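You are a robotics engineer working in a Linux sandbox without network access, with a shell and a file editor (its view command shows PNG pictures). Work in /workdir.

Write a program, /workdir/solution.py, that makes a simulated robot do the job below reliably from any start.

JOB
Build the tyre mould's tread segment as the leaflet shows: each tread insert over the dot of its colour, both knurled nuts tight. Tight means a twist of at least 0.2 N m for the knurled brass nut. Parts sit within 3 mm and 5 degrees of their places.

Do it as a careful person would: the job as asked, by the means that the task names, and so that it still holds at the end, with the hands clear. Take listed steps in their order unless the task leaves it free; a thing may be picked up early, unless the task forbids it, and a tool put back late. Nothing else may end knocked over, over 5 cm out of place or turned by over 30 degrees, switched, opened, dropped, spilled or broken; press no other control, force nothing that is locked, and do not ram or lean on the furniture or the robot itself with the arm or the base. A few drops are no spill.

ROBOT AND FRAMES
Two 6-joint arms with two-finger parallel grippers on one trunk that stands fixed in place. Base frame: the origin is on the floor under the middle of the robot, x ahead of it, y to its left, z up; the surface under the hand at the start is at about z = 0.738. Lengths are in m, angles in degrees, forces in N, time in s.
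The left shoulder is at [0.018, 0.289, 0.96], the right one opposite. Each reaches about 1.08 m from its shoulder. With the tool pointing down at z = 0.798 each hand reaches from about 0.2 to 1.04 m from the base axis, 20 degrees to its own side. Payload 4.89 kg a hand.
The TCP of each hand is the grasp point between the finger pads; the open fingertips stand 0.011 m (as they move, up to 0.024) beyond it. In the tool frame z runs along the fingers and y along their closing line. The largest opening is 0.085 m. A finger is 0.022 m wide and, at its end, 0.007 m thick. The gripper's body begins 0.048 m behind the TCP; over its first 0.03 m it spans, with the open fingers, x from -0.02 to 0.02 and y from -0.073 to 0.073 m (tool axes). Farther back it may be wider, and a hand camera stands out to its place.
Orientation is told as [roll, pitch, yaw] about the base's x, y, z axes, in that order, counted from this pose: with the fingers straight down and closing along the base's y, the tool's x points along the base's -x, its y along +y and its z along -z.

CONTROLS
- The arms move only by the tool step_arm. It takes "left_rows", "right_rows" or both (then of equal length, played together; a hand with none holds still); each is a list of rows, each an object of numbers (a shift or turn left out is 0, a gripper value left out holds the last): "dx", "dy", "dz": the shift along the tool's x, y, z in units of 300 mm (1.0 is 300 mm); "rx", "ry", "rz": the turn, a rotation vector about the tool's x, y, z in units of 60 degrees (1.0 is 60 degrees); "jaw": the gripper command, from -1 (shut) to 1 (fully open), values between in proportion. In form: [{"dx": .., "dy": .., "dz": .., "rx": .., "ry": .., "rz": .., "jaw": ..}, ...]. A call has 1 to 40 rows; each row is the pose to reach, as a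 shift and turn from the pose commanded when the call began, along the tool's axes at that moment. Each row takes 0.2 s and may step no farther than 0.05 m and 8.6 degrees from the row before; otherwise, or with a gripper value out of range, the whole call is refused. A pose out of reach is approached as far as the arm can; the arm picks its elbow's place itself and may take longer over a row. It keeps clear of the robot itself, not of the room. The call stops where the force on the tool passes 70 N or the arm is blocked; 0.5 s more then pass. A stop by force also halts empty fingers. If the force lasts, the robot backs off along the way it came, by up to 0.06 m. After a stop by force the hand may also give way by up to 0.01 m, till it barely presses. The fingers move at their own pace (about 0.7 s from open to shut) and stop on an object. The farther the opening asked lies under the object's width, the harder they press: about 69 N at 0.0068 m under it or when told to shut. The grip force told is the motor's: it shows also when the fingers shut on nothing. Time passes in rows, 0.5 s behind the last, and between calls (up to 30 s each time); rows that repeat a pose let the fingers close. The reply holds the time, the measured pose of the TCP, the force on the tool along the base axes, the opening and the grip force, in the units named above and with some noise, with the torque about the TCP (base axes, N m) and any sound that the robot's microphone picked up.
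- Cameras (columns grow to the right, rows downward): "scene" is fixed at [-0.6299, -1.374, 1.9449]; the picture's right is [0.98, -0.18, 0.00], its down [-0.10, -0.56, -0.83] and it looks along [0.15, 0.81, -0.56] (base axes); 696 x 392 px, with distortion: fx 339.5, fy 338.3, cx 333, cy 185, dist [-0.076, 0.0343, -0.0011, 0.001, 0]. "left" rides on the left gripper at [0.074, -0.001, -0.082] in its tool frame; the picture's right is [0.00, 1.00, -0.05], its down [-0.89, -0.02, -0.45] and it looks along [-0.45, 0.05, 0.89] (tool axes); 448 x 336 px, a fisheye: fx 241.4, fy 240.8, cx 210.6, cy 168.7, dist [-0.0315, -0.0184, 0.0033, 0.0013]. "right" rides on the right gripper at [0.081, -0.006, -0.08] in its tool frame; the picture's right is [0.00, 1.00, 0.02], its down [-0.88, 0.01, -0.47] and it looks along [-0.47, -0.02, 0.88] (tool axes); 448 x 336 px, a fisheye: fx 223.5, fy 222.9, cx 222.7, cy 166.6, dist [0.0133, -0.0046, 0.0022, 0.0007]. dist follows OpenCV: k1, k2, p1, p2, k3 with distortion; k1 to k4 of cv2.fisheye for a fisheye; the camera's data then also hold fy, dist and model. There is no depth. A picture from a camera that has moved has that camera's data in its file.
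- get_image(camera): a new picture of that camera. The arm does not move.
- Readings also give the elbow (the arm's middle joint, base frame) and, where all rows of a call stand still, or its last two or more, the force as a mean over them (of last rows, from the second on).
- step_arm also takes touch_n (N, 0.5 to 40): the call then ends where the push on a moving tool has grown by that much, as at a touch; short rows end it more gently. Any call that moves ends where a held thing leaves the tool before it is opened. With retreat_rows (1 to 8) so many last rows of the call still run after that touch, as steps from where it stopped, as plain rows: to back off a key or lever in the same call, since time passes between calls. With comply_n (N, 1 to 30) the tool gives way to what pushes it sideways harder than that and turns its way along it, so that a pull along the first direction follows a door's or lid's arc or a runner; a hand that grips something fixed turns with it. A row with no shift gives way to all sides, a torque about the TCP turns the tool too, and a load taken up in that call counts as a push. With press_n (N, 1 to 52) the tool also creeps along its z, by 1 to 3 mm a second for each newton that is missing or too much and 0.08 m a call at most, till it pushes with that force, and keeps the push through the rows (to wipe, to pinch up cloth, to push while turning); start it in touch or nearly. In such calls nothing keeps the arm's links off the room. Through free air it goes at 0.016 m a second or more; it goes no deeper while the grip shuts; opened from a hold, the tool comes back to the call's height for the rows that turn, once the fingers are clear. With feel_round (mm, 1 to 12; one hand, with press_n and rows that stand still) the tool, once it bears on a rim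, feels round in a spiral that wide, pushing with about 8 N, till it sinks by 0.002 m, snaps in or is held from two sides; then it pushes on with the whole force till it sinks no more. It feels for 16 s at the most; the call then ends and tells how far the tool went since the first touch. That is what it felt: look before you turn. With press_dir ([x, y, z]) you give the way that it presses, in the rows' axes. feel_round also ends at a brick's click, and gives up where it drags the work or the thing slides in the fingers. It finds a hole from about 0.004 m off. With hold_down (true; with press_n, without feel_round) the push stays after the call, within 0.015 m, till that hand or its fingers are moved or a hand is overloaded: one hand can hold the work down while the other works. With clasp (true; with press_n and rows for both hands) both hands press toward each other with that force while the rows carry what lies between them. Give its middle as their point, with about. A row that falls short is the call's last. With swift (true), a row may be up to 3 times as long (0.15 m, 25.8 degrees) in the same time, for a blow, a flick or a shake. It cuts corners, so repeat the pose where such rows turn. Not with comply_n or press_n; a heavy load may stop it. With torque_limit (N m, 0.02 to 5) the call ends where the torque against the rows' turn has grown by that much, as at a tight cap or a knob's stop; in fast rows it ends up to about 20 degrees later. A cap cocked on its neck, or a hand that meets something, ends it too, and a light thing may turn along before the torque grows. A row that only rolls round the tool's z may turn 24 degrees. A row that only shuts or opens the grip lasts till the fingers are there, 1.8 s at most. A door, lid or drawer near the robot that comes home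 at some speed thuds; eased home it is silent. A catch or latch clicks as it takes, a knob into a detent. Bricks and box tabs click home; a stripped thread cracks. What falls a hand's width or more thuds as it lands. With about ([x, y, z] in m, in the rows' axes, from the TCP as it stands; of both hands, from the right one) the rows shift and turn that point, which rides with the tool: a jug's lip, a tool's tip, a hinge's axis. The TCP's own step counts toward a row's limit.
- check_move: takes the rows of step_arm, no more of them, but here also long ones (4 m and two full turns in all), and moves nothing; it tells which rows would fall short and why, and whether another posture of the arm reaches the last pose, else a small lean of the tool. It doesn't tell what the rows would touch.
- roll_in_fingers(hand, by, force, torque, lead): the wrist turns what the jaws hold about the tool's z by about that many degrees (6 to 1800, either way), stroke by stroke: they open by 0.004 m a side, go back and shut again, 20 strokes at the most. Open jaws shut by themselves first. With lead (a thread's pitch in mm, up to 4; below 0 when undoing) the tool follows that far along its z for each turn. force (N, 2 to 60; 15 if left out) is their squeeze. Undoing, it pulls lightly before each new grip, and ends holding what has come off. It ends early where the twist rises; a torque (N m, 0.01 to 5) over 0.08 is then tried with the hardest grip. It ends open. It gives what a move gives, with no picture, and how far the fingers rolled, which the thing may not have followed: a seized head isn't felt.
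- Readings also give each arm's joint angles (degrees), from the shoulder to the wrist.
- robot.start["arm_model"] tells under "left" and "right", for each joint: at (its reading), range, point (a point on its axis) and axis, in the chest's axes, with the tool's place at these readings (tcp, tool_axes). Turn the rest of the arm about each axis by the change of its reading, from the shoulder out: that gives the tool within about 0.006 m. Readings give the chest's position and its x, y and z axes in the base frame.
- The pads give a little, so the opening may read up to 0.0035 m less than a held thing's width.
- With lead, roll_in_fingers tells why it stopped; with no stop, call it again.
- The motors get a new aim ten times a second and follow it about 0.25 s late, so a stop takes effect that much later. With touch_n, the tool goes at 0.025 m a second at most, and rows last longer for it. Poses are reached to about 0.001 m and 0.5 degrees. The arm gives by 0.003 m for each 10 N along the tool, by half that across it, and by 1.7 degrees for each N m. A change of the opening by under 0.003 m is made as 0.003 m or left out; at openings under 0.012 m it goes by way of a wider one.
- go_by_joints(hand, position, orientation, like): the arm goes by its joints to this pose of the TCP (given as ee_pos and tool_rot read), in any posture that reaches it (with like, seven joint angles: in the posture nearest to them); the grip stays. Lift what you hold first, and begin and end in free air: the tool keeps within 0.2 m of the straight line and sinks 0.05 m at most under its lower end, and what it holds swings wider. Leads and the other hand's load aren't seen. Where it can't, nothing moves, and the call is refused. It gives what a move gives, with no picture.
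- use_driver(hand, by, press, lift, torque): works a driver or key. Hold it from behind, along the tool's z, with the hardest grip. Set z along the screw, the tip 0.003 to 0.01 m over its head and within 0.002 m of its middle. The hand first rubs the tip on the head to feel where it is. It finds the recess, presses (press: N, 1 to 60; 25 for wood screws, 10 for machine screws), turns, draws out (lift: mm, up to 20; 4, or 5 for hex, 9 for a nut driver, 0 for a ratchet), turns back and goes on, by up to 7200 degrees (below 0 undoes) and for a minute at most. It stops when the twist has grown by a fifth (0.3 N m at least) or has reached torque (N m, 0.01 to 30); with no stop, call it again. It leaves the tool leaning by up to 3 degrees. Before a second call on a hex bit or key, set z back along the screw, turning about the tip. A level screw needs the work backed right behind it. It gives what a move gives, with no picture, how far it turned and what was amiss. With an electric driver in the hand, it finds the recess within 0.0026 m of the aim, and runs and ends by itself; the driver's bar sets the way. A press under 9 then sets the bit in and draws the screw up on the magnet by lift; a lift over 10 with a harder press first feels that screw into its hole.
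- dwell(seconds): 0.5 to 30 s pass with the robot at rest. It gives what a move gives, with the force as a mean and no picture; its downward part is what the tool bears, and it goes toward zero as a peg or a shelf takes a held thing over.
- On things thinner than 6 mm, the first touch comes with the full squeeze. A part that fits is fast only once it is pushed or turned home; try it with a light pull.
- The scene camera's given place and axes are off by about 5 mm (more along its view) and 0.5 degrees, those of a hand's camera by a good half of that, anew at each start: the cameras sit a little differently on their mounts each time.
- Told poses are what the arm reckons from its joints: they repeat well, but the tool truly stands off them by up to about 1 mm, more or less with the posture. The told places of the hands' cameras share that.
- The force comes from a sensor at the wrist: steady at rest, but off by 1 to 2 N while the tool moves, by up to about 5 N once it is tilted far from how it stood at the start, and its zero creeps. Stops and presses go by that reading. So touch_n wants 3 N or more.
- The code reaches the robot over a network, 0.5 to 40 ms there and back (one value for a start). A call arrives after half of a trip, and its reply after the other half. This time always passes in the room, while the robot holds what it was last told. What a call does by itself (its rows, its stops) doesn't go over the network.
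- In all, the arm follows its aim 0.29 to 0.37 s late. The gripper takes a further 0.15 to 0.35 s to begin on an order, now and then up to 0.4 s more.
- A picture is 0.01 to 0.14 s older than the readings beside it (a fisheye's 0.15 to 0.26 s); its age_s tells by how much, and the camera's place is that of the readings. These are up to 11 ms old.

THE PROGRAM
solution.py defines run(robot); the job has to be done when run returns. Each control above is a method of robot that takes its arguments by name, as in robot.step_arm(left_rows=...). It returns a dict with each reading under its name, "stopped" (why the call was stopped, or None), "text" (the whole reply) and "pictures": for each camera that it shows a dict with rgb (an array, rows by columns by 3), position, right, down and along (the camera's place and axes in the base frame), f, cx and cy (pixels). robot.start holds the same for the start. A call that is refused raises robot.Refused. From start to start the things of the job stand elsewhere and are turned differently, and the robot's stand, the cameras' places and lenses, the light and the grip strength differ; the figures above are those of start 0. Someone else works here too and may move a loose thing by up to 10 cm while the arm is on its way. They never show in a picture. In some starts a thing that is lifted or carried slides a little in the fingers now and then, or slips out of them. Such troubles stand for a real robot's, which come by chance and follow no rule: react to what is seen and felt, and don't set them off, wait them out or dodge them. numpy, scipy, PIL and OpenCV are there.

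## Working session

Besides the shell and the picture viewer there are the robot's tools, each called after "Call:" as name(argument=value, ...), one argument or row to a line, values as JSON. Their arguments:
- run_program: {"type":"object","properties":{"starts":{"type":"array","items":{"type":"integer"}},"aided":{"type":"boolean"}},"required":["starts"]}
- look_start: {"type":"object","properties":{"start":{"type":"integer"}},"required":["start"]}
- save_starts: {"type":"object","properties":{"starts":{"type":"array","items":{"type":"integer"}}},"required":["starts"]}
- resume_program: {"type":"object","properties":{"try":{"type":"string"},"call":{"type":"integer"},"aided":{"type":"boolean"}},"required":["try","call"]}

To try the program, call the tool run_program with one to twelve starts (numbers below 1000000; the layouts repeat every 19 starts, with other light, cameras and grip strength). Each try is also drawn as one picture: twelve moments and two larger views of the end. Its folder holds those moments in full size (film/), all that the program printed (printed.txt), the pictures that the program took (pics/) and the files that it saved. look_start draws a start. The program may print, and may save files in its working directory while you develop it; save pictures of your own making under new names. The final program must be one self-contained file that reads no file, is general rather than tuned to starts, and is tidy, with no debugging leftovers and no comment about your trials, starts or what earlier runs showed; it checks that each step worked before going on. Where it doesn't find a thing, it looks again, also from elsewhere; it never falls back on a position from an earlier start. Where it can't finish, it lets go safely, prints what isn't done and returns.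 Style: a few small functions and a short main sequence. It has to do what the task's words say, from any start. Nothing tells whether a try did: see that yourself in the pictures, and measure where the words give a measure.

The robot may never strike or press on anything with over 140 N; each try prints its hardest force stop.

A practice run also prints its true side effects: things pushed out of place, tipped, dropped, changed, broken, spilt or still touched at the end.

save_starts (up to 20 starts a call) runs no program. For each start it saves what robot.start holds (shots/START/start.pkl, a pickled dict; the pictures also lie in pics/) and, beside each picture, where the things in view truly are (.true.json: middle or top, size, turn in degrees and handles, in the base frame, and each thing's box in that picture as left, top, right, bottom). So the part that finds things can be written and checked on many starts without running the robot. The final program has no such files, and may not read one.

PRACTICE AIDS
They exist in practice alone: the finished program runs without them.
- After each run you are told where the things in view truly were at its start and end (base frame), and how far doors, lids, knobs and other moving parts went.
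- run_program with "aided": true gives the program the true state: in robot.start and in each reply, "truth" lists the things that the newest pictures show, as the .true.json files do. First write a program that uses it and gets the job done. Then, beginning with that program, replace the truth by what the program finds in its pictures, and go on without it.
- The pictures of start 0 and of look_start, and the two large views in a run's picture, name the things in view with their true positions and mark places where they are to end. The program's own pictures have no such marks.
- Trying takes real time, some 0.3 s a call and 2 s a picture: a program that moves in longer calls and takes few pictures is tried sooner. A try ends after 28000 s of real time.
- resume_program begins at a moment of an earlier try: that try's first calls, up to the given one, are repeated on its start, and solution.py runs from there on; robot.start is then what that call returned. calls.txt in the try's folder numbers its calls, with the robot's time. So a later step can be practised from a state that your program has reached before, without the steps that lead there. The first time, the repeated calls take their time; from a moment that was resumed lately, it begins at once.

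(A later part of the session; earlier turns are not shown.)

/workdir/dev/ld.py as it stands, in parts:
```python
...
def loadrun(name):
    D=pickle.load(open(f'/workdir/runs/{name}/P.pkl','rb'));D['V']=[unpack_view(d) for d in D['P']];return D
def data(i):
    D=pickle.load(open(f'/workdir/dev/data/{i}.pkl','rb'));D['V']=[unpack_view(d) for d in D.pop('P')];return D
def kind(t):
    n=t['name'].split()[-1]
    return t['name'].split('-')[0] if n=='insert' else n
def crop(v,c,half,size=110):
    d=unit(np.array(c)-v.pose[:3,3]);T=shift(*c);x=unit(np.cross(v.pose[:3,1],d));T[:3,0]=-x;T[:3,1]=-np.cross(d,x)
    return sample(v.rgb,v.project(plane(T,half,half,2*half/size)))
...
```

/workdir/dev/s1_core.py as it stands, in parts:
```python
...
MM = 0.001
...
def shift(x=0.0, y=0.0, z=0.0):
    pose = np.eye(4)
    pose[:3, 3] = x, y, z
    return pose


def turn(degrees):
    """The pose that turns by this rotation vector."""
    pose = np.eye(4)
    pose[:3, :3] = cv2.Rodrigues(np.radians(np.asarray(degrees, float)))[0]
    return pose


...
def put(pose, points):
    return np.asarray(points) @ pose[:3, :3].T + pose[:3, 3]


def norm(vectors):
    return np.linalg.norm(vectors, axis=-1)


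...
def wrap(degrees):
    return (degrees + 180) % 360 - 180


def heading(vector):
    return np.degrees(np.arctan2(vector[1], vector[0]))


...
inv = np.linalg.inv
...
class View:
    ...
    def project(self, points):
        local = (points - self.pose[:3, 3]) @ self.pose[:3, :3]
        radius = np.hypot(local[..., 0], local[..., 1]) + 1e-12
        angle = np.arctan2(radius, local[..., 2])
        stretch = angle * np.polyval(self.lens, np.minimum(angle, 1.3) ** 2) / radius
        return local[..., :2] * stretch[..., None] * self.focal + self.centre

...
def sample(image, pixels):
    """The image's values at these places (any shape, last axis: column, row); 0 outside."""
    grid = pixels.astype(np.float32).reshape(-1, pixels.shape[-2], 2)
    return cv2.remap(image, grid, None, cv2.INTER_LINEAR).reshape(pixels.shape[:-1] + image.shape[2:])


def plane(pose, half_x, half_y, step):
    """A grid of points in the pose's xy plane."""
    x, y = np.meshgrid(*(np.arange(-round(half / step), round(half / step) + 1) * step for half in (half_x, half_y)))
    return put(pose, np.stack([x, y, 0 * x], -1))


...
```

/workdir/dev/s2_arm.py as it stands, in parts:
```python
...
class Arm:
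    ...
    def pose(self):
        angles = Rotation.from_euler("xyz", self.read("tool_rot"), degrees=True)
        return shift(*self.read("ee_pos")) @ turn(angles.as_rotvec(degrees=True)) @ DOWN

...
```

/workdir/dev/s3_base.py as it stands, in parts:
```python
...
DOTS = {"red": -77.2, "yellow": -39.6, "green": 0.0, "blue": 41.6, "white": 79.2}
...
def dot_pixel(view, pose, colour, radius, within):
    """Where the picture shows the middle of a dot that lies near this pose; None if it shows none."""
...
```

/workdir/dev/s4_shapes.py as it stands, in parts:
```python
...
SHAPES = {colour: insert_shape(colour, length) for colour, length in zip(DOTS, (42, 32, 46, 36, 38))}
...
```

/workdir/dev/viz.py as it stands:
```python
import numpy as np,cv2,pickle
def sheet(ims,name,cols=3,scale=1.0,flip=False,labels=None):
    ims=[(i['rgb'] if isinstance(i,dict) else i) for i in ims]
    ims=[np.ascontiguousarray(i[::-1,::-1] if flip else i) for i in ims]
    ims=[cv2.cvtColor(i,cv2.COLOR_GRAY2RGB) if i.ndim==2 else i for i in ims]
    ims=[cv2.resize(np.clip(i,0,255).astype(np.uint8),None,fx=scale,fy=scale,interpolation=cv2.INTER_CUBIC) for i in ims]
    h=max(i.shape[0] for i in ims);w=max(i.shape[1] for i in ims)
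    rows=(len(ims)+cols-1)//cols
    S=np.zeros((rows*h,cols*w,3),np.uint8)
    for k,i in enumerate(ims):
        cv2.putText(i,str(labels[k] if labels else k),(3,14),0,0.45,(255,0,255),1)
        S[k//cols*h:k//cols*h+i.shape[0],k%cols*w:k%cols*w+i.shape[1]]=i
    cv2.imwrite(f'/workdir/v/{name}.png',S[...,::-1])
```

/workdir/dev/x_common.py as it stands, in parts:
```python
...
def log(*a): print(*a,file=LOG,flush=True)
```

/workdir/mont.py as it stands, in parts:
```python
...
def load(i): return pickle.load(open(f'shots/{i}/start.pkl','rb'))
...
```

View /workdir/runs/009_start16/film.png

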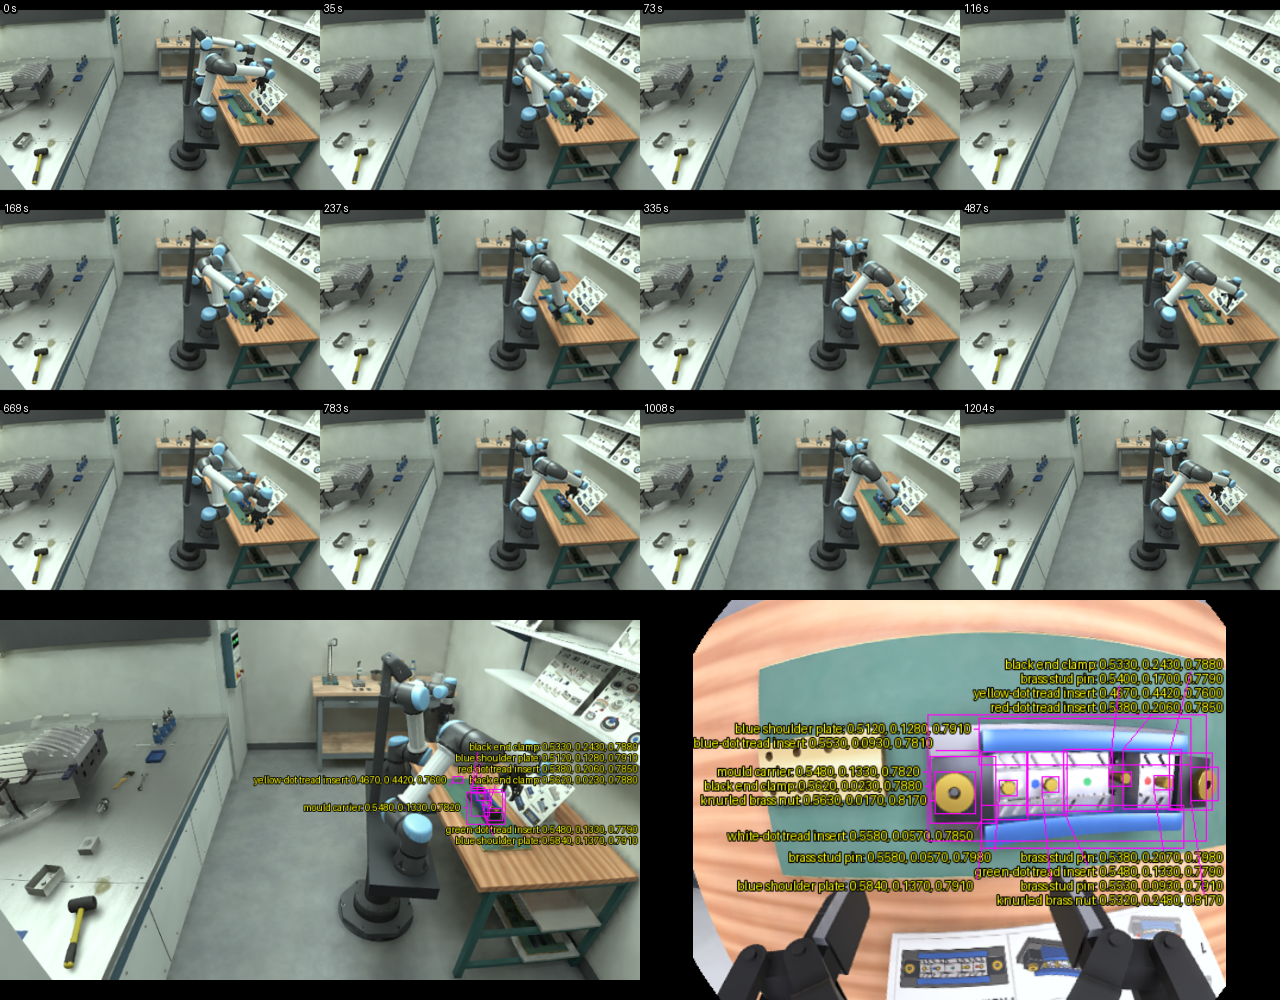

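```bash
cd /workdir/runs/009_start16 && sed -n 18,45p calls.txt | cut -c1-220; ls pics | head -12; cd ../../dev; python -c "
from ld import *
import glob
F=sorted(glob.glob('../runs/009_start16/pics/*left.png'))
D=loadrun('009_start16')
print(F[:12])
ims=[cv2.imread(f)[...,::-1] for f in F[1:3]+F[6:9]]
ims+=[v.rgb for v in D['V'] if v.tag in('pin done',)][3:]
sheet(ims,'a',3,flip=True)
"
```

```text
18 37.8 s step_arm
19 39.9 s step_arm
20 41.6 s step_arm
21 45.5 s step_arm
22 45.5 s get_image
23 47.0 s step_arm
24 50.0 s step_arm
25 50.0 s get_image
26 53.5 s step_arm
27 53.5 s get_image
28 56.5 s step_arm
29 59.2 s step_arm
30 60.5 s step_arm
31 61.8 s step_arm
32 63.4 s step_arm
33 65.4 s step_arm
34 68.2 s step_arm
35 68.3 s get_image
36 73.2 s step_arm
37 75.5 s step_arm
38 77.2 s step_arm
39 77.2 s get_image
40 79.0 s step_arm
41 81.7 s step_arm
42 83.7 s step_arm
43 85.8 s step_arm
44 87.5 s step_arm
45 91.4 s step_arm
000_left.json
000_left.png
000_right.json
000_right.png
000_scene.json
000_scene.png
005_left.json
005_left.png
008_left.json
008_left.png
016_left.json
016_left.png
['../runs/009_start16/pics/000_left.png', '../runs/009_start16/pics/005_left.png', '../runs/009_start16/pics/008_left.png', '../runs/009_start16/pics/016_left.png', '../runs/009_start16/pics/020_left.png', '../runs/009_start16/pics/029_left.png', '../runs/009_start16/pics/033_left.png', '../runs/009_start16/pics/036_left.png', '../runs/009_start16/pics/046_left.png', '../runs/009_start16/pics/051_left.png', '../runs/009_start16/pics/061_left.png', '../runs/009_start16/pics/064_left.png']
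```

View /workdir/v/a.png

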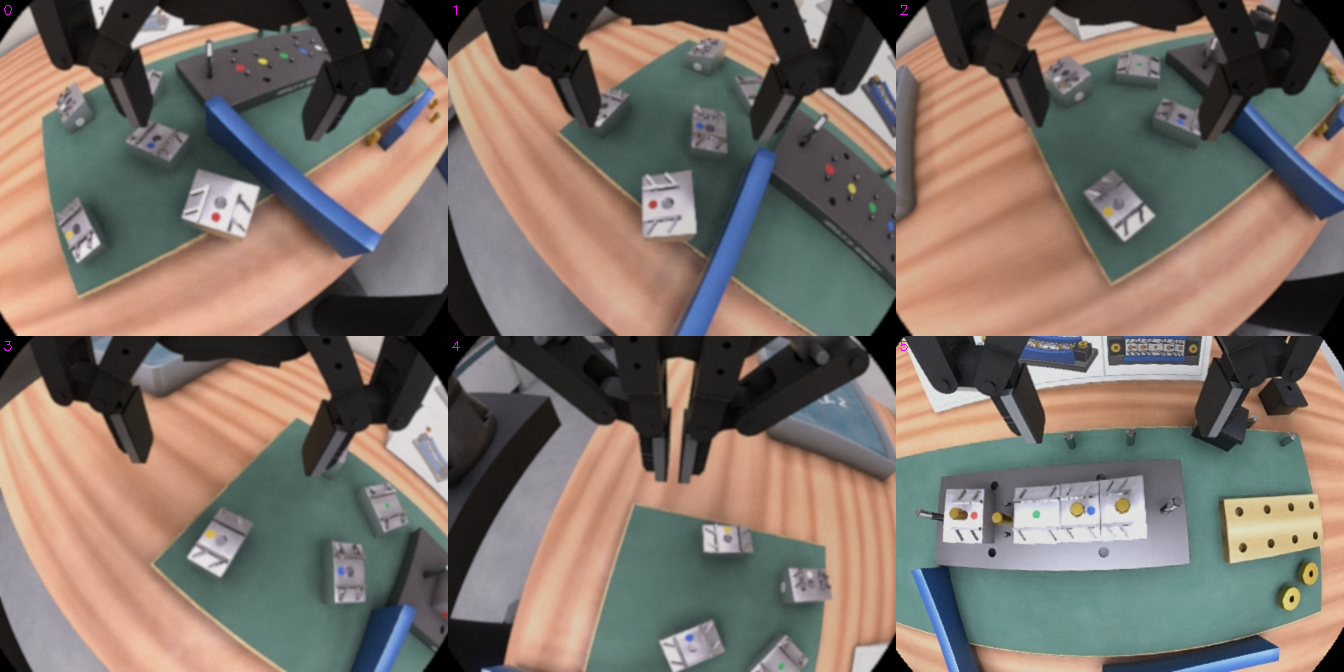

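```bash
cd /workdir/dev && cp ../solution.py /tmp/asm.py && cat > ../solution.py <<'E'
def run(robot):
    def show():
        r=robot.get_image(camera='left');print([(t['centre'],t['yaw']) for t in r['truth'] if 'yellow' in t['name']])
    show()
    r=robot.step_arm(left_rows=[{'jaw':-1}]);print([l for l in r['text'].split('\n') if not l.startswith(('right','chest','left_j','left_el'))]);show()
    r=robot.step_arm(left_rows=[{},{}]);print([l for l in r['text'].split('\n') if not l.startswith(('right','chest','left_j','left_el'))]);show()
E
```

```text
(no output)
```

Call:
resume_program(
  try="009_start16",
  call=31,
  aided=true,
)

```text
start 16: the program ran to its end; ended at 64 s after 5 calls; force stops 2, the hardest at 177 N; side effects: none; picture: runs/010_start16/film.png
truly, at the start (base frame, m): red-dot tread insert middle [0.383, 0.297, 0.763], turned 139.0 degrees; brass stud pin middle [0.402, -0.172, 0.747], turned 67.0 degrees; yellow-dot tread insert middle [0.408, 0.425, 0.76], turned 106.0 degrees; brass stud pin middle [0.391, 0.082, 0.747], turned -4.0 degrees; green-dot tread insert middle [0.564, 0.329, 0.758], turned 150.0 degrees; blue-dot tread insert middle [0.468, 0.328, 0.76], turned 132.0 degrees; brass stud pin middle [0.377, -0.128, 0.747], turned 153.0 degrees; white-dot tread insert middle [0.57, 0.42, 0.763], turned -75.0 degrees; brass stud pin middle [0.615, -0.056, 0.758], turned -8.0 degrees; steel dowel middle [0.643, 0.053, 0.759], turned 118.0 degrees; steel dowel middle [0.672, -0.156, 0.759], turned 174.0 degrees; steel dowel middle [0.634, 0.118, 0.759], turned 71.0 degrees; blue shoulder plate middle [0.384, 0.235, 0.769], turned -159.0 degrees; black end clamp middle [0.668, -0.047, 0.767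], turned -18.0 degrees; blue shoulder plate middle [0.397, -0.032, 0.758], turned 101.0 degrees; black end clamp middle [0.745, -0.169, 0.755], turned 16.0 degrees
truly, at the end (base frame, m): red-dot tread insert middle [0.539, 0.205, 0.785], turned -82.0 degrees; brass stud pin middle [0.402, -0.172, 0.747], turned 67.0 degrees; yellow-dot tread insert middle [0.467, 0.442, 0.76], turned 109.0 degrees; green-dot tread insert middle [0.564, 0.329, 0.758], turned 150.0 degrees; blue-dot tread insert middle [0.468, 0.328, 0.76], turned 132.0 degrees; brass stud pin middle [0.377, -0.128, 0.747], turned 153.0 degrees; white-dot tread insert middle [0.57, 0.42, 0.763], turned -75.0 degrees; brass stud pin middle [0.615, -0.056, 0.758], turned -8.0 degrees; steel dowel middle [0.643, 0.053, 0.759], turned 118.0 degrees; steel dowel middle [0.672, -0.156, 0.759], turned 174.0 degrees; steel dowel middle [0.695, -0.106, 0.747], turned 118.0 degrees; steel dowel middle [0.634, 0.118, 0.759], turned 71.0 degrees; blue shoulder plate middle [0.384, 0.235, 0.769], turned -159.0 degrees; black end clamp middle [0.668, -0.047, 0.767], turned -18.0 degrees; blue shoulder plate middle [0.397, -0.032, 0.758], turned 101.0 degrees; black end clamp middle [0.745, -0.169, 0.755], turned 16.0 degrees
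[([0.456, 0.437, 0.771], 107.0)]
['time_s: 63.5', 'left_ee_pos: [0.4042, 0.4212, 0.7689]', 'left_tool_rot: [-0.1, 0.2, 106.4]', 'left_ft_force: [3.6, 1.8, 7.1]', 'left_mean force: [0.0, 4.88, 33.32]', 'left_moment: [-0.09, 0.01, -0.01]', 'left_opening: 0.0032', 'left_finger_force: 0.2', "left joints allow a turn about the tool's z of: [250.0, -90.0]", 'stops so far: 1, the hardest at 177 N', 'stopped in row 1 (left hand): the force on the tool passed its limit at 177 N (the readings are from after the stop); the commanded pose is now the measured one']
[([0.467, 0.442, 0.76], 109.0)]
['time_s: 64.2', 'left_ee_pos: [0.4042, 0.4211, 0.7691]', 'left_tool_rot: [0.1, 0.0, 106.4]', 'left_ft_force: [-2.1, 1.0, 5.9]', 'left_mean force: [-11.69, -3.95, 49.6]', 'left_moment: [-0.05, 0.04, -0.01]', 'left_opening: 0.0055', 'left_finger_force: 0.0', "left joints allow a turn about the tool's z of: [250.0, -90.0]", 'stops so far: 2, the hardest at 177 N', 'stopped in row 1 (left hand): the force on the tool passed its limit at 87 N (the readings are from after the stop); the commanded pose is now the measured one']
[([0.467, 0.442, 0.76], 109.0)]
```

```bash
cd /workdir/dev; ls ../runs/010_start16/pics; python -c "
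from ld import *
import glob
F=sorted(glob.glob('../runs/010_start16/pics/*left.png'))
sheet([cv2.imread(f)[...,::-1] for f in F[-3:]],'a',3,flip=True)
"; cat > ../solution.py <<'E'
def run(robot):
    def show(r):
        q=robot.get_image(camera='left');print(r['time_s'],r['left_ee_pos'],r['left_ft_force'],r['left_opening'],[(t['centre'],t['yaw'],t['tilt']) for t in q['truth'] if 'yellow' in t['name']])
    show(robot.start)
    for i in range(8): show(robot.step_arm(left_rows=[{'dz':.01/.3}]))
    for i in range(3): show(robot.step_arm(left_rows=[{}]))
E
```

```text
043_left.json
043_left.png
045_left.json
045_left.png
048_left.json
048_left.png
```

View /workdir/v/a.png

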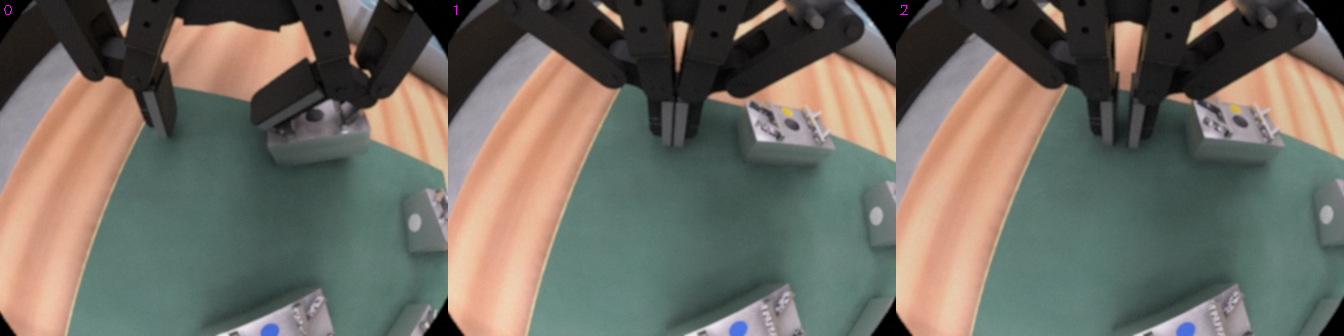

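Call:
resume_program(
  try="009_start16",
  call=28,
  aided=true,
)

```text
start 16: the program ran to its end; ended at 67 s after 23 calls; force stops 0; side effects: the hand isn't clear of segment insert yellow; picture: runs/011_start16/film.png
truly, at the start (base frame, m): red-dot tread insert middle [0.383, 0.297, 0.763], turned 139.0 degrees; brass stud pin middle [0.402, -0.172, 0.747], turned 67.0 degrees; yellow-dot tread insert middle [0.408, 0.425, 0.76], turned 106.0 degrees; brass stud pin middle [0.391, 0.082, 0.747], turned -4.0 degrees; green-dot tread insert middle [0.564, 0.329, 0.758], turned 150.0 degrees; blue-dot tread insert middle [0.468, 0.328, 0.76], turned 132.0 degrees; brass stud pin middle [0.377, -0.128, 0.747], turned 153.0 degrees; white-dot tread insert middle [0.57, 0.42, 0.763], turned -75.0 degrees; brass stud pin middle [0.615, -0.056, 0.758], turned -8.0 degrees; steel dowel middle [0.643, 0.053, 0.759], turned 118.0 degrees; steel dowel middle [0.672, -0.156, 0.759], turned 174.0 degrees; steel dowel middle [0.634, 0.118, 0.759], turned 71.0 degrees; blue shoulder plate middle [0.384, 0.235, 0.769], turned -159.0 degrees; black end clamp middle [0.668, -0.047, 0.767], turned -18.0 degrees; blue shoulder plate middle [0.397, -0.032, 0.758], turned 101.0 degrees; black end clamp middle [0.745, -0.169, 0.755], turned 16.0 degrees
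truly, at the end (base frame, m): red-dot tread insert middle [0.539, 0.206, 0.785], turned -82.0 degrees; brass stud pin middle [0.402, -0.172, 0.747], turned 67.0 degrees; yellow-dot tread insert middle [0.477, 0.444, 0.76], turned 107.0 degrees; green-dot tread insert middle [0.564, 0.329, 0.758], turned 150.0 degrees; blue-dot tread insert middle [0.468, 0.328, 0.76], turned 132.0 degrees; brass stud pin middle [0.377, -0.128, 0.747], turned 153.0 degrees; white-dot tread insert middle [0.57, 0.42, 0.763], turned -75.0 degrees; brass stud pin middle [0.615, -0.056, 0.758], turned -8.0 degrees; steel dowel middle [0.643, 0.053, 0.759], turned 118.0 degrees; steel dowel middle [0.672, -0.156, 0.759], turned 174.0 degrees; steel dowel middle [0.695, -0.106, 0.747], turned 118.0 degrees; steel dowel middle [0.634, 0.118, 0.759], turned 71.0 degrees; blue shoulder plate middle [0.384, 0.235, 0.769], turned -159.0 degrees; black end clamp middle [0.668, -0.047, 0.767], turned -18.0 degrees; blue shoulder plate middle [0.397, -0.032, 0.758], turned 101.0 degrees; black end clamp middle [0.745, -0.169, 0.755], turned 16.0 degrees
56.5 [0.4077, 0.4244, 0.8517] [0.2, 1.1, -0.2] 0.0645 [([0.408, 0.425, 0.76], 106.0, 0)]
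57.5 [0.4077, 0.4242, 0.8413] [-0.4, 0.6, 0.7] 0.0645 [([0.408, 0.425, 0.76], 106.0, 0)]
58.4 [0.4071, 0.4243, 0.8312] [-0.8, 0.7, 0.2] 0.0645 [([0.408, 0.425, 0.76], 106.0, 0)]
59.3 [0.4074, 0.4243, 0.8216] [-0.3, 0.8, 0.6] 0.0645 [([0.45, 0.437, 0.76], 107.0, 0)]
60.3 [0.4072, 0.4242, 0.8116] [0.2, 0.2, 0.4] 0.0645 [([0.476, 0.444, 0.76], 107.0, 0)]
61.2 [0.4071, 0.4243, 0.8018] [0.0, 0.6, 1.1] 0.0645 [([0.476, 0.444, 0.76], 107.0, 0)]
62.2 [0.407, 0.4242, 0.7916] [-0.3, 0.8, 0.5] 0.0645 [([0.476, 0.444, 0.76], 107.0, 0)]
63.1 [0.4073, 0.4243, 0.7819] [-0.1, 0.4, 0.9] 0.0645 [([0.476, 0.444, 0.76], 107.0, 0)]
64.1 [0.4073, 0.4244, 0.7717] [0.3, 0.6, 0.5] 0.0645 [([0.477, 0.444, 0.76], 107.0, 0)]
65.0 [0.4072, 0.4243, 0.7717] [0.2, 0.6, 0.6] 0.0645 [([0.477, 0.444, 0.76], 107.0, 0)]
66.0 [0.4072, 0.4243, 0.7717] [0.2, 0.7, 0.7] 0.0645 [([0.477, 0.444, 0.76], 107.0, 0)]
66.9 [0.4072, 0.4243, 0.7717] [0.2, 0.8, 0.7] 0.0645 [([0.477, 0.444, 0.76], 107.0, 0)]
```

```bash
cd /workdir/dev
python -c "
from ld import *
ims=[]
for i in (0,1,3,5,6,8,9,11,13,17):
    D=data(i);S=[v for v in D['V'] if v.tag=='survey']
    T=[t for t in D['truth'] if kind(t) in('pin','dowel','nut')]
    T.sort(key=kind)
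    for t in T[:10]:
        c=np.array(t['centre'])
        V=sorted([v for v in S if sample(v.clear,v.project(c[None]))[0]>.9],key=lambda v:norm(v.pose[:3,3]-c))
        ims+=[crop(v,c,.028,64) for v in (V[0],V[min(3,len(V)-1)])]
    ims+=[ims[-1]*0]*(-len(ims)%20)
sheet(ims,'a',20,labels=['']*len(ims))
"
```

```text
(no output)
```

View /workdir/v/a.png

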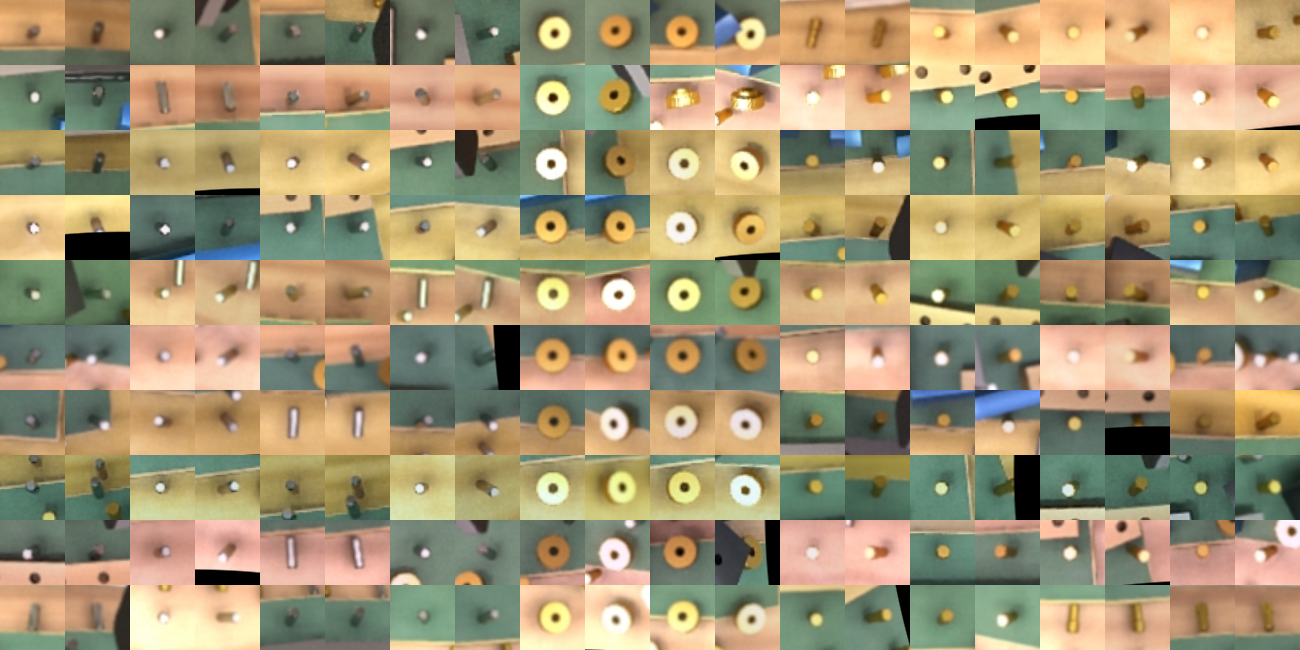

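```bash
cd /workdir/dev; ls -la --time-style=full-iso ../runs/009_start16 | head -12; cat > t9.py <<'E'
from ld import *
def cal2(views,base,mount0,scale0,extra):
    seen=[(v,c,dot_pixel(v,base@shift(x*MM*scale0),c,6*MM*scale0,6*MM)) for v in views for c,x in DOTS.items()]
    seen=[s for s in seen if s[2] is not None]
    def unpack(p): return mount0@shift(*p[:3]*MM)@turn(p[3:6]),base@shift(*p[6:9]*MM)@turn(p[9]*Z),scale0+p[10]/100
    def err(p):
        m,b,k=unpack(p)
        for v in views:
            t=v.tool[:3,3];v.pose=shift(*t)@turn(p[11:14]*[1,1,0])@shift(*-t)@v.told@m
        return np.hstack([v.project(put(b,DOTS[c]*MM*k*X))-px for v,c,px in seen]+[p[11:14]*extra])
    r=least_squares(err,np.zeros(14),loss='soft_l1',f_scale=.2)
    sd=np.sqrt(np.diag(inv(r.jac.T@r.jac)))*.14
    return r.x,np.sqrt((r.fun**2).mean()),sd
for i in (0,3,5,9,16):
    D=data(i);c=[t for t in D['truth'] if kind(t)=='carrier']
    for h in ('left','right'):
        m,B,k=D['cal'][h];V=[v for v in D['V'] if v.hand==h and v.tag in('cal','survey')]
        x,r,sd=cal2(V,B,m,k,.05)
        print(i,h,x[:3],x[6:9],x[11:13],round(r,3),put(inv(B),c[0]['centre'])[:2]*1000 if c else '', sd[[0,1,2,6,7,8,11]])
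E
python t9.py; python -c "
from ld import *
import json
D=data(16);B=D['B'];k=D['k']
S=[v for v in D['V'] if v.tag in('survey','cal')]
ims=[]
for x in (-1,1):
  for z in (0,50,54,57):
    G=plane(B@shift(x*120*k*MM,0,z*k*MM),.015*k,.015*k,.0001*k)
    A=[sample(v.rgb,v.project(G)) for v in S if sample(v.clear,v.project(G)).min()>.9]
    im=np.mean(A,0);im[150,::4]=im[::4,150]=(255,0,0);ims.append(im[::-1])
sheet(ims,'a',4)
"
```

```text
total 26880
drwxr-xr-x  4 agent agent     4096 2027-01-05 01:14:12.681744727 +0000 .
drwxr-xr-x 33 agent agent     4096 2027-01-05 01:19:11.409757327 +0000 ..
-rw-r--r--  1 agent agent 25782606 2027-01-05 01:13:49.089743732 +0000 P.pkl
-rw-r--r--  1 agent agent     9304 1970-01-01 00:00:00.000000000 +0000 calls.txt
drwxr-xr-x  2 agent agent     4096 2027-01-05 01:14:12.645744726 +0000 film
-rw-r--r--  1 agent agent  1643196 1970-01-01 00:00:00.000000000 +0000 film.png
-rw-r--r--  1 agent agent    17413 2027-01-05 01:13:49.065743731 +0000 log.txt
drwxr-xr-x  2 agent agent    12288 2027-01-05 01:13:49.057756599 +0000 pics
-rw-r--r--  1 agent agent        0 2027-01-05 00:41:53.568783406 +0000 printed.txt
-rw-r--r--  1 agent agent    30900 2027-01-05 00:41:53.263617828 +0000 solution.py
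0 left [-0.36  0.59 -0.1 ] [0.2  0.28 0.09] [-0.15 -0.14] 0.112 [-0.02  2.34] [0.26 0.41 0.14 0.12 0.19 0.11 0.07]
0 right [ 0.33 -0.44  0.06] [-0.17 -0.21 -0.05] [0.13 0.1 ] 0.147 [-0.16  2.02] [0.21 0.39 0.16 0.11 0.18 0.12 0.06]
3 left [ 0.18 -0.19  0.03] [-0.09 -0.08 -0.01] [0.07 0.05] 0.162 [-0.31  2.57] [0.2  0.37 0.16 0.09 0.17 0.1  0.06]
3 right [ 0.15 -0.26  0.03] [-0.08 -0.11 -0.02] [0.06 0.07] 0.102 [-0.36  2.63] [0.19 0.42 0.15 0.09 0.18 0.1  0.06]
5 left [-0.03  0.72 -0.17] [0.04 0.33 0.08] [ 0.01 -0.22] 0.143 [0.63 2.21] [0.22 0.41 0.17 0.1  0.19 0.1  0.07]
5 right [-0.49 -0.42  0.07] [ 0.22 -0.22 -0.05] [-0.16  0.12] 0.128 [0.42 2.02] [0.18 0.34 0.13 0.09 0.15 0.09 0.05]
9 left [ 0.14 -0.64  0.09] [-0.05 -0.3  -0.07] [0.04 0.19] 0.169  [0.2  0.35 0.14 0.1  0.16 0.1  0.06]
9 right [ 0.17 -0.12  0.01] [-0.08 -0.06 -0.  ] [0.05 0.04] 0.135  [0.18 0.32 0.14 0.09 0.14 0.1  0.05]
16 left [ 0.62  0.28 -0.05] [-0.33  0.12  0.04] [ 0.2  -0.04] 0.107  [0.23 0.41 0.16 0.12 0.2  0.11 0.07]
16 right [ 0.33  0.24 -0.05] [-0.17  0.14  0.04] [ 0.1  -0.07] 0.14  [0.21 0.36 0.17 0.11 0.18 0.11 0.06]
```

View /workdir/v/a.png

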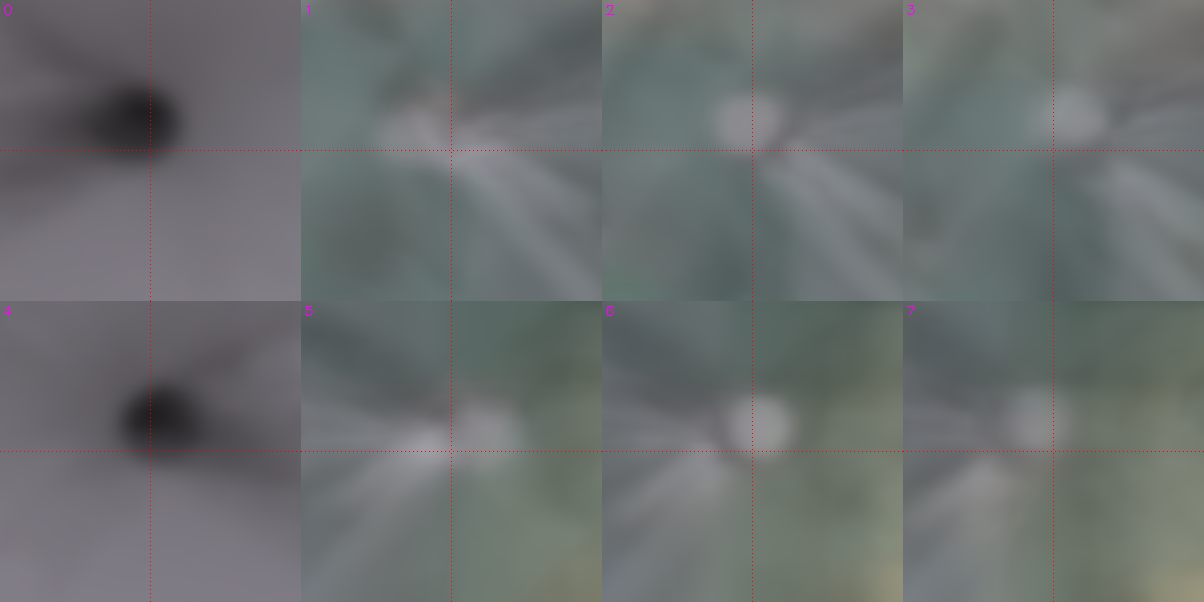

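```bash
cd /workdir/runs; for d in 005_start* 006_start1[0-3] 008*; do echo $d $(stat -c %y $d/solution.py | cut -c12-19) $(stat -c %y $d/printed.txt | cut -c12-19) $(stat -c %y $d/P.pkl 2>/dev/null| cut -c12-19); done; python - <<'E'
import glob,os
F=sorted(glob.glob('009_start16/pics/*.png'))[3:]
C=[l.split() for l in open('009_start16/calls.txt') if 'get_image' in l]
t0=os.path.getmtime(F[0]);print(len(F),len(C))
for f,c in list(zip(F,C))[4::5]: print(c[0],c[1],round(os.path.getmtime(f)-t0))
print([(c[1],round(os.path.getmtime(f)-t0)) for f,c in list(zip(F,C))[-16:]])
E
```

```text
005_start0 00:09:37 00:09:37 00:13:59
005_start1 00:10:11 00:10:12 00:14:28
005_start2 00:09:41 00:13:14
005_start3 00:09:41 00:09:41 00:14:18
005_start4 00:10:22 00:10:22 00:14:41
005_start5 00:10:19 00:10:19 00:14:36
005_start6 00:10:55 00:14:37
005_start7 00:10:57 00:10:58 00:15:09
005_start8 00:09:41 00:09:41 00:14:20
005_start9 00:10:18 00:10:19 00:14:30
006_start10 00:16:10 00:16:11 00:20:56
006_start11 00:16:16 00:16:16 00:20:54
006_start12 00:17:58 00:17:58 00:22:32
006_start13 00:17:08 00:17:08 00:22:07
008_start16 00:31:12 00:31:13 00:38:03
95 95
22 45.5 0
46 91.4 0
67 131.4 0
91 176.2 0
112 216.5 0
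136 277.4 0
158 317.3 0
183 376.4 0
207 424.8 0
230 467.4 0
253 513.9 0
277 557.7 0
299 598.9 0
322 639.2 0
346 690.6 0
368 741.0 0
391 786.6 0
418 1002.8 0
443 1203.6 0
[('741.0', 0), ('745.9', 0), ('749.5', 0), ('760.4', 0), ('766.5', 0), ('786.6', 0), ('791.1', 0), ('794.6', 0), ('807.4', 0), ('816.1', 0), ('1002.8', 0), ('1008.1', 0), ('1011.6', 0), ('1021.2', 0), ('1029.3', 0), ('1203.6', 0)]
```

```bash
cd /workdir/dev
cat > t10.py <<'E'
from ld import *
A={}
for i in range(19):
    D=data(i);k=D['k']
    for z,cx,hx,hy,st in ((0,0,160,64,.25),(54,0,160,16,.25),(-6,268,100,60,.5),(-10,268,100,60,.5)):
        t=0;n=1e-6
        for v in D['V']:
            if v.tag=='close': continue
            px=v.project(plane(D['cal'][v.hand][1]@shift(cx*k*MM,-24*k*MM*(cx>0),z*k*MM),hx*k*MM,hy*k*MM,st*k*MM));w=sample(v.clear,px)[...,None]
            t=t+w*sample(v.rgb,px);n=n+w
        A.setdefault(z,[]).append(t/n)
pickle.dump(A,open('/tmp/A.pkl','wb'))
M={z:np.mean(a,0) for z,a in A.items()}
def cen(im,x,y,r,hx,hy,sg):
    g=im.mean(-1);yy,xx=np.indices(g.shape)*.25;xx-=hx;yy-=hy
    for _ in range(3):
        d=np.hypot(xx-x,yy-y);o=np.median(g[abs(d-r-3)<.5]);c=np.median(g[d<r*.7]);w=np.clip(2*(g-o)/(c-o)-.5,0,1)*(d<r+2.5);x,y=(w*xx).sum()/w.sum(),(w*yy).sum()/w.sum()
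    return np.round([x,y,np.sqrt(w.sum()/np.pi)*.25],2)
for x in(-60,60):
    for y in(-34,39): print('hole',cen(M[0],x,y,5,160,64,-1))
for x in(-120.5,120.5): print('stud',cen(M[54],x,2.5,3.3,160,16,1))
for x in DOTS.values():print('peg',cen(M[0],x,18.5,2.5,160,64,-1),cen(M[0],x,-13.5,2.5,160,64,-1))
r=np.hstack([M[-6],M[-10],A[-6][3]]);r=np.pad(r,((0,0),(0,1281-r.shape[1]),(0,0)))
sheet([np.vstack([M[0],M[54],r])[::-1].astype(np.float32)],'a',1)
E
python t10.py
```

```text
hole [-60.05 -35.03   4.87]
hole [-60.03  38.93   4.94]
hole [ 60.06 -35.02   4.9 ]
hole [60.05 38.94  4.95]
stud [-119.88    2.08    3.38]
stud [120.15   1.8    3.19]
peg [-76.91  16.38   2.79] [-77.12 -15.85   2.96]
peg [-39.18  16.39   2.79] [-39.44 -15.75   3.  ]
peg [-0.   16.16  3.3 ] [  0.08 -15.58   2.98]
peg [41.36 16.33  3.04] [ 41.39 -15.65   2.97]
peg [78.8  16.48  2.75] [ 79.06 -15.8    2.94]
```

View /workdir/v/a.png

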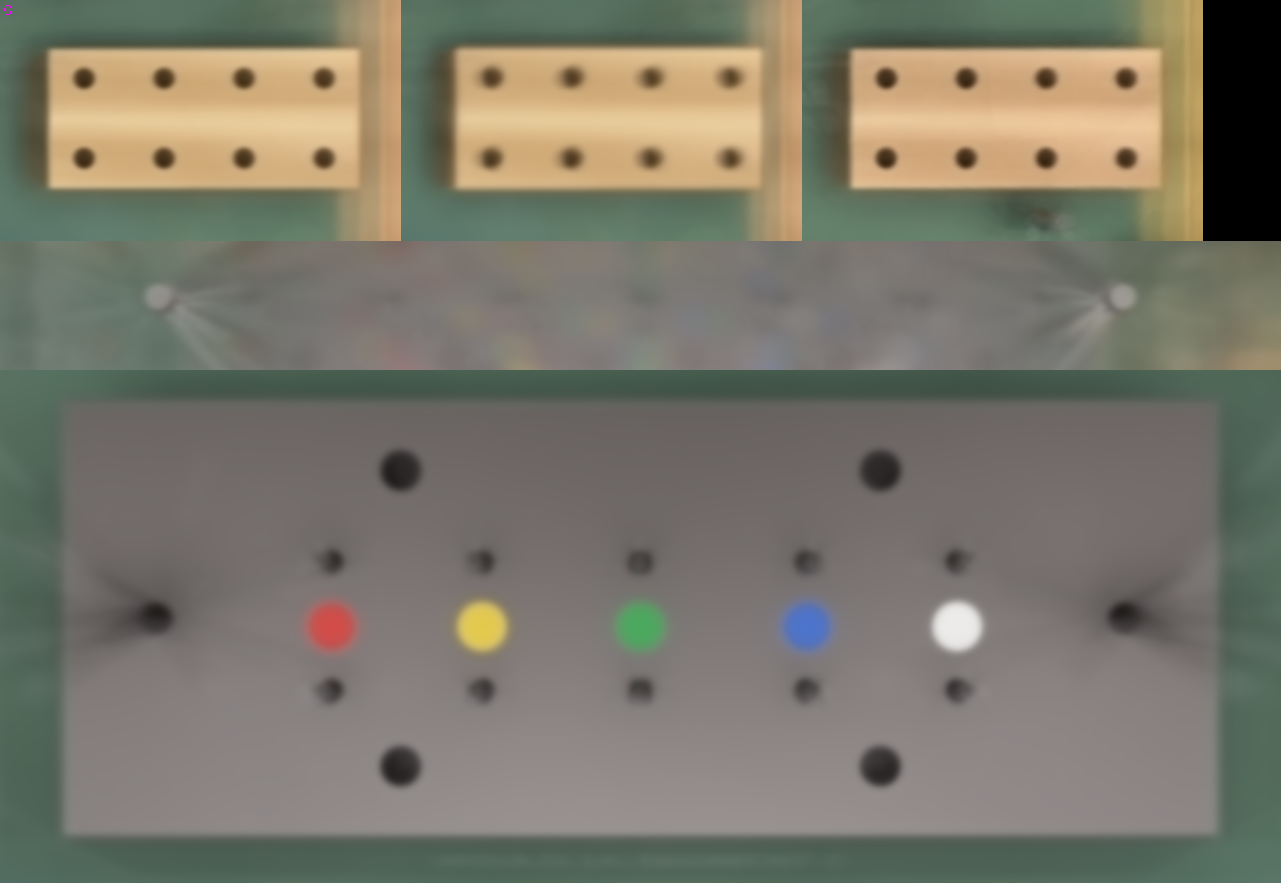

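```bash
cd /workdir/dev; python - <<'E'
from ld import *
for i in range(19):
    f=f'data/{i}.pkl';D=pickle.load(open(f,'rb'))
    if 'centred' not in D:
        k=D['k'];D['B']=D['B']@shift(y=2*k*MM);D['cal']={h:(c[0],c[1]@shift(y=2*k*MM),c[2]) for h,c in D['cal'].items()};D['centred']=1;pickle.dump(D,open(f,'wb'))
    B=D['B'];k=D['k']
    print(i,round(k,3),[(t['name'][:8],(put(inv(B),t['centre'])*1000/(k if 'board' in t['name'] else 1)).round().tolist(),(np.array(t['size'])*1000/(k if 'board' in t['name'] else 1)).round().tolist(),round(wrap(t['yaw']-heading(B[:,0])))) for t in D['truth'] if kind(t) not in SHAPES and kind(t)!='carrier'],sum(kind(t) in SHAPES for t in D['truth']))
ims=[]
for i in (0,1,4,7,12,17):
    D=data(i);k=D['k'];G=plane(D['B']@shift(0,0.02,-28*k*MM),.6,.38,.002)
    A=[]
    for v in D['V']:
        if v.tag!='survey': continue
        px=v.project(G);im=sample(v.rgb,px);im[sample(v.clear,px)<.9]=np.nan;A.append(im)
    ims.append(np.nan_to_num(np.nanmedian(A,0))[::-1])
sheet(ims,'a',2)
E
```

```text
0 0.952 [('mould le', [-2.0, 257.0, 100.0], [420.0, 193.0, 265.0], 4)] 19
1 0.994 [] 19
2 0.957 [('mould ki', [-1.0, -25.0, -20.0], [719.0, 270.0, 28.0], 0), ('mould le', [12.0, 267.0, 100.0], [420.0, 193.0, 265.0], 1), ('grey tot', [-731.0, 161.0, -2.0], [426.0, 309.0, 61.0], 0)] 19
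3 0.937 [('mould ki', [-0.0, -25.0, -19.0], [721.0, 270.0, 28.0], 0), ('mould le', [-5.0, 236.0, 102.0], [420.0, 193.0, 265.0], 3)] 19
4 0.966 [] 19
5 0.941 [('mould le', [28.0, 279.0, 101.0], [420.0, 193.0, 265.0], -12)] 19
6 0.973 [('mould ki', [-0.0, -25.0, -21.0], [719.0, 270.0, 28.0], 0), ('mould le', [13.0, 281.0, 99.0], [420.0, 193.0, 265.0], -10), ('grey tot', [-730.0, 160.0, -2.0], [390.0, 338.0, 62.0], 0)] 19
7 0.947 [] 18
8 0.988 [('mould ki', [1.0, -25.0, -20.0], [719.0, 270.0, 28.0], 0), ('mould le', [-3.0, 287.0, 99.0], [420.0, 193.0, 265.0], -5)] 19
9 0.973 [] 19
10 0.942 [('mould ki', [-0.0, -25.0, -20.0], [720.0, 270.0, 28.0], 0), ('mould le', [12.0, 235.0, 100.0], [420.0, 193.0, 265.0], 1)] 19
11 0.974 [('mould le', [16.0, 280.0, 100.0], [420.0, 193.0, 265.0], 5)] 19
12 0.957 [] 19
13 0.97 [('mould ki', [1.0, -24.0, -20.0], [720.0, 270.0, 28.0], -1), ('mould le', [20.0, 270.0, 100.0], [420.0, 193.0, 265.0], -2), ('grey tot', [-729.0, 162.0, -3.0], [379.0, 318.0, 59.0], -1)] 19
14 0.962 [('mould le', [12.0, 287.0, 100.0], [420.0, 193.0, 265.0], 0)] 19
15 0.944 [('mould ki', [0.0, -25.0, -20.0], [721.0, 270.0, 28.0], 0), ('mould le', [20.0, 257.0, 100.0], [420.0, 193.0, 265.0], 2)] 19
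16 0.963 [] 19
17 0.935 [('mould le', [1.0, 253.0, 100.0], [420.0, 193.0, 265.0], -2), ('mould ki', [-1.0, -25.0, -20.0], [720.0, 271.0, 28.0], 0)] 19
18 0.946 [('mould ki', [-0.0, -25.0, -19.0], [721.0, 271.0, 29.0], 0), ('mould le', [-9.0, 276.0, 101.0], [420.0, 193.0, 265.0], -6)] 18<stdin>:15: RuntimeWarning: All-NaN slice encountered
```

View /workdir/v/a.png

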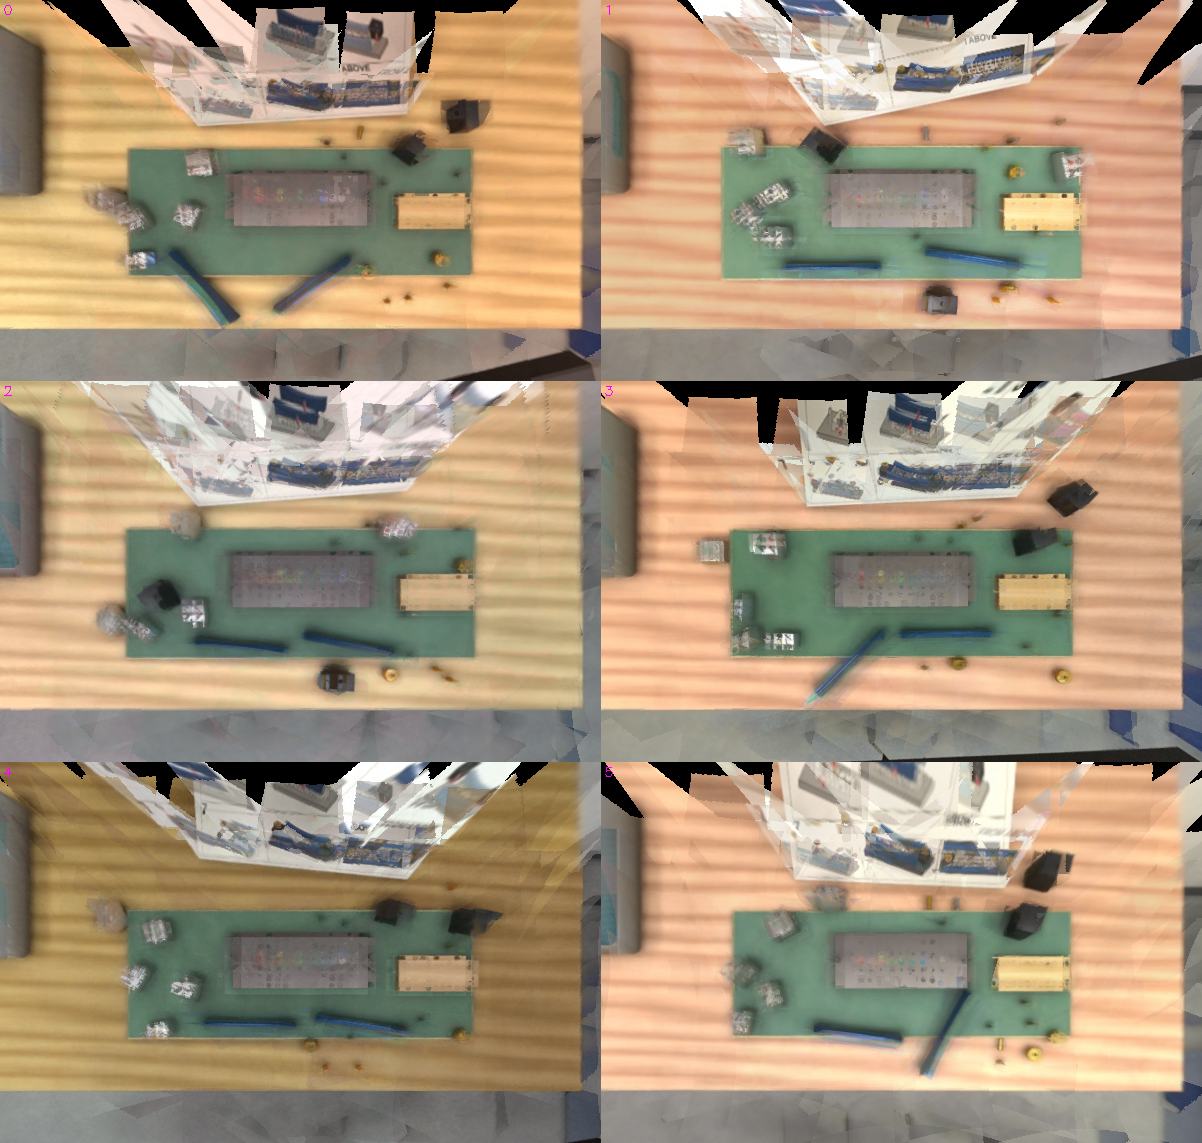

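```bash
cd /workdir/dev; cat > t11.py <<'E'
from ld import *
def odd(v,w):
    im=cv2.GaussianBlur(v.rgb,(0,0),.8)
    d=np.log(im+15)-np.log(cv2.medianBlur(im.astype(np.uint8),w)+15.)
    d=norm(2.5*d-1.5*d.mean(-1,keepdims=True)).astype(np.float32)
    return d*d/(d*d+.3**2)
ims=[]
for i in (0,1,5,9,12,17):
    D=data(i);k=D['k'];B=D['B'];G=plane(shift(0,0.035,0),.5,.29,.0016)
    G[...,2]=np.where((abs(G[...,0])<.36*k)&(abs(G[...,1]+.025*k)<.135*k),-.022*k,-.034*k)
    t=0;n=.1
    for v in D['V']:
        if v.tag!='survey': continue
        P=put(B,G+.006*Z);px=v.project(P);w=sample(v.clear,px)*(.3/norm(P-v.pose[:3,3]))**4
        t=t+w*sample(odd(v,41),px);n=n+w
    ims.append((t/n*255)[::-1].astype(np.float32))
sheet(ims,'a',2)
E
python t11.py
```

```text
(no output)
```

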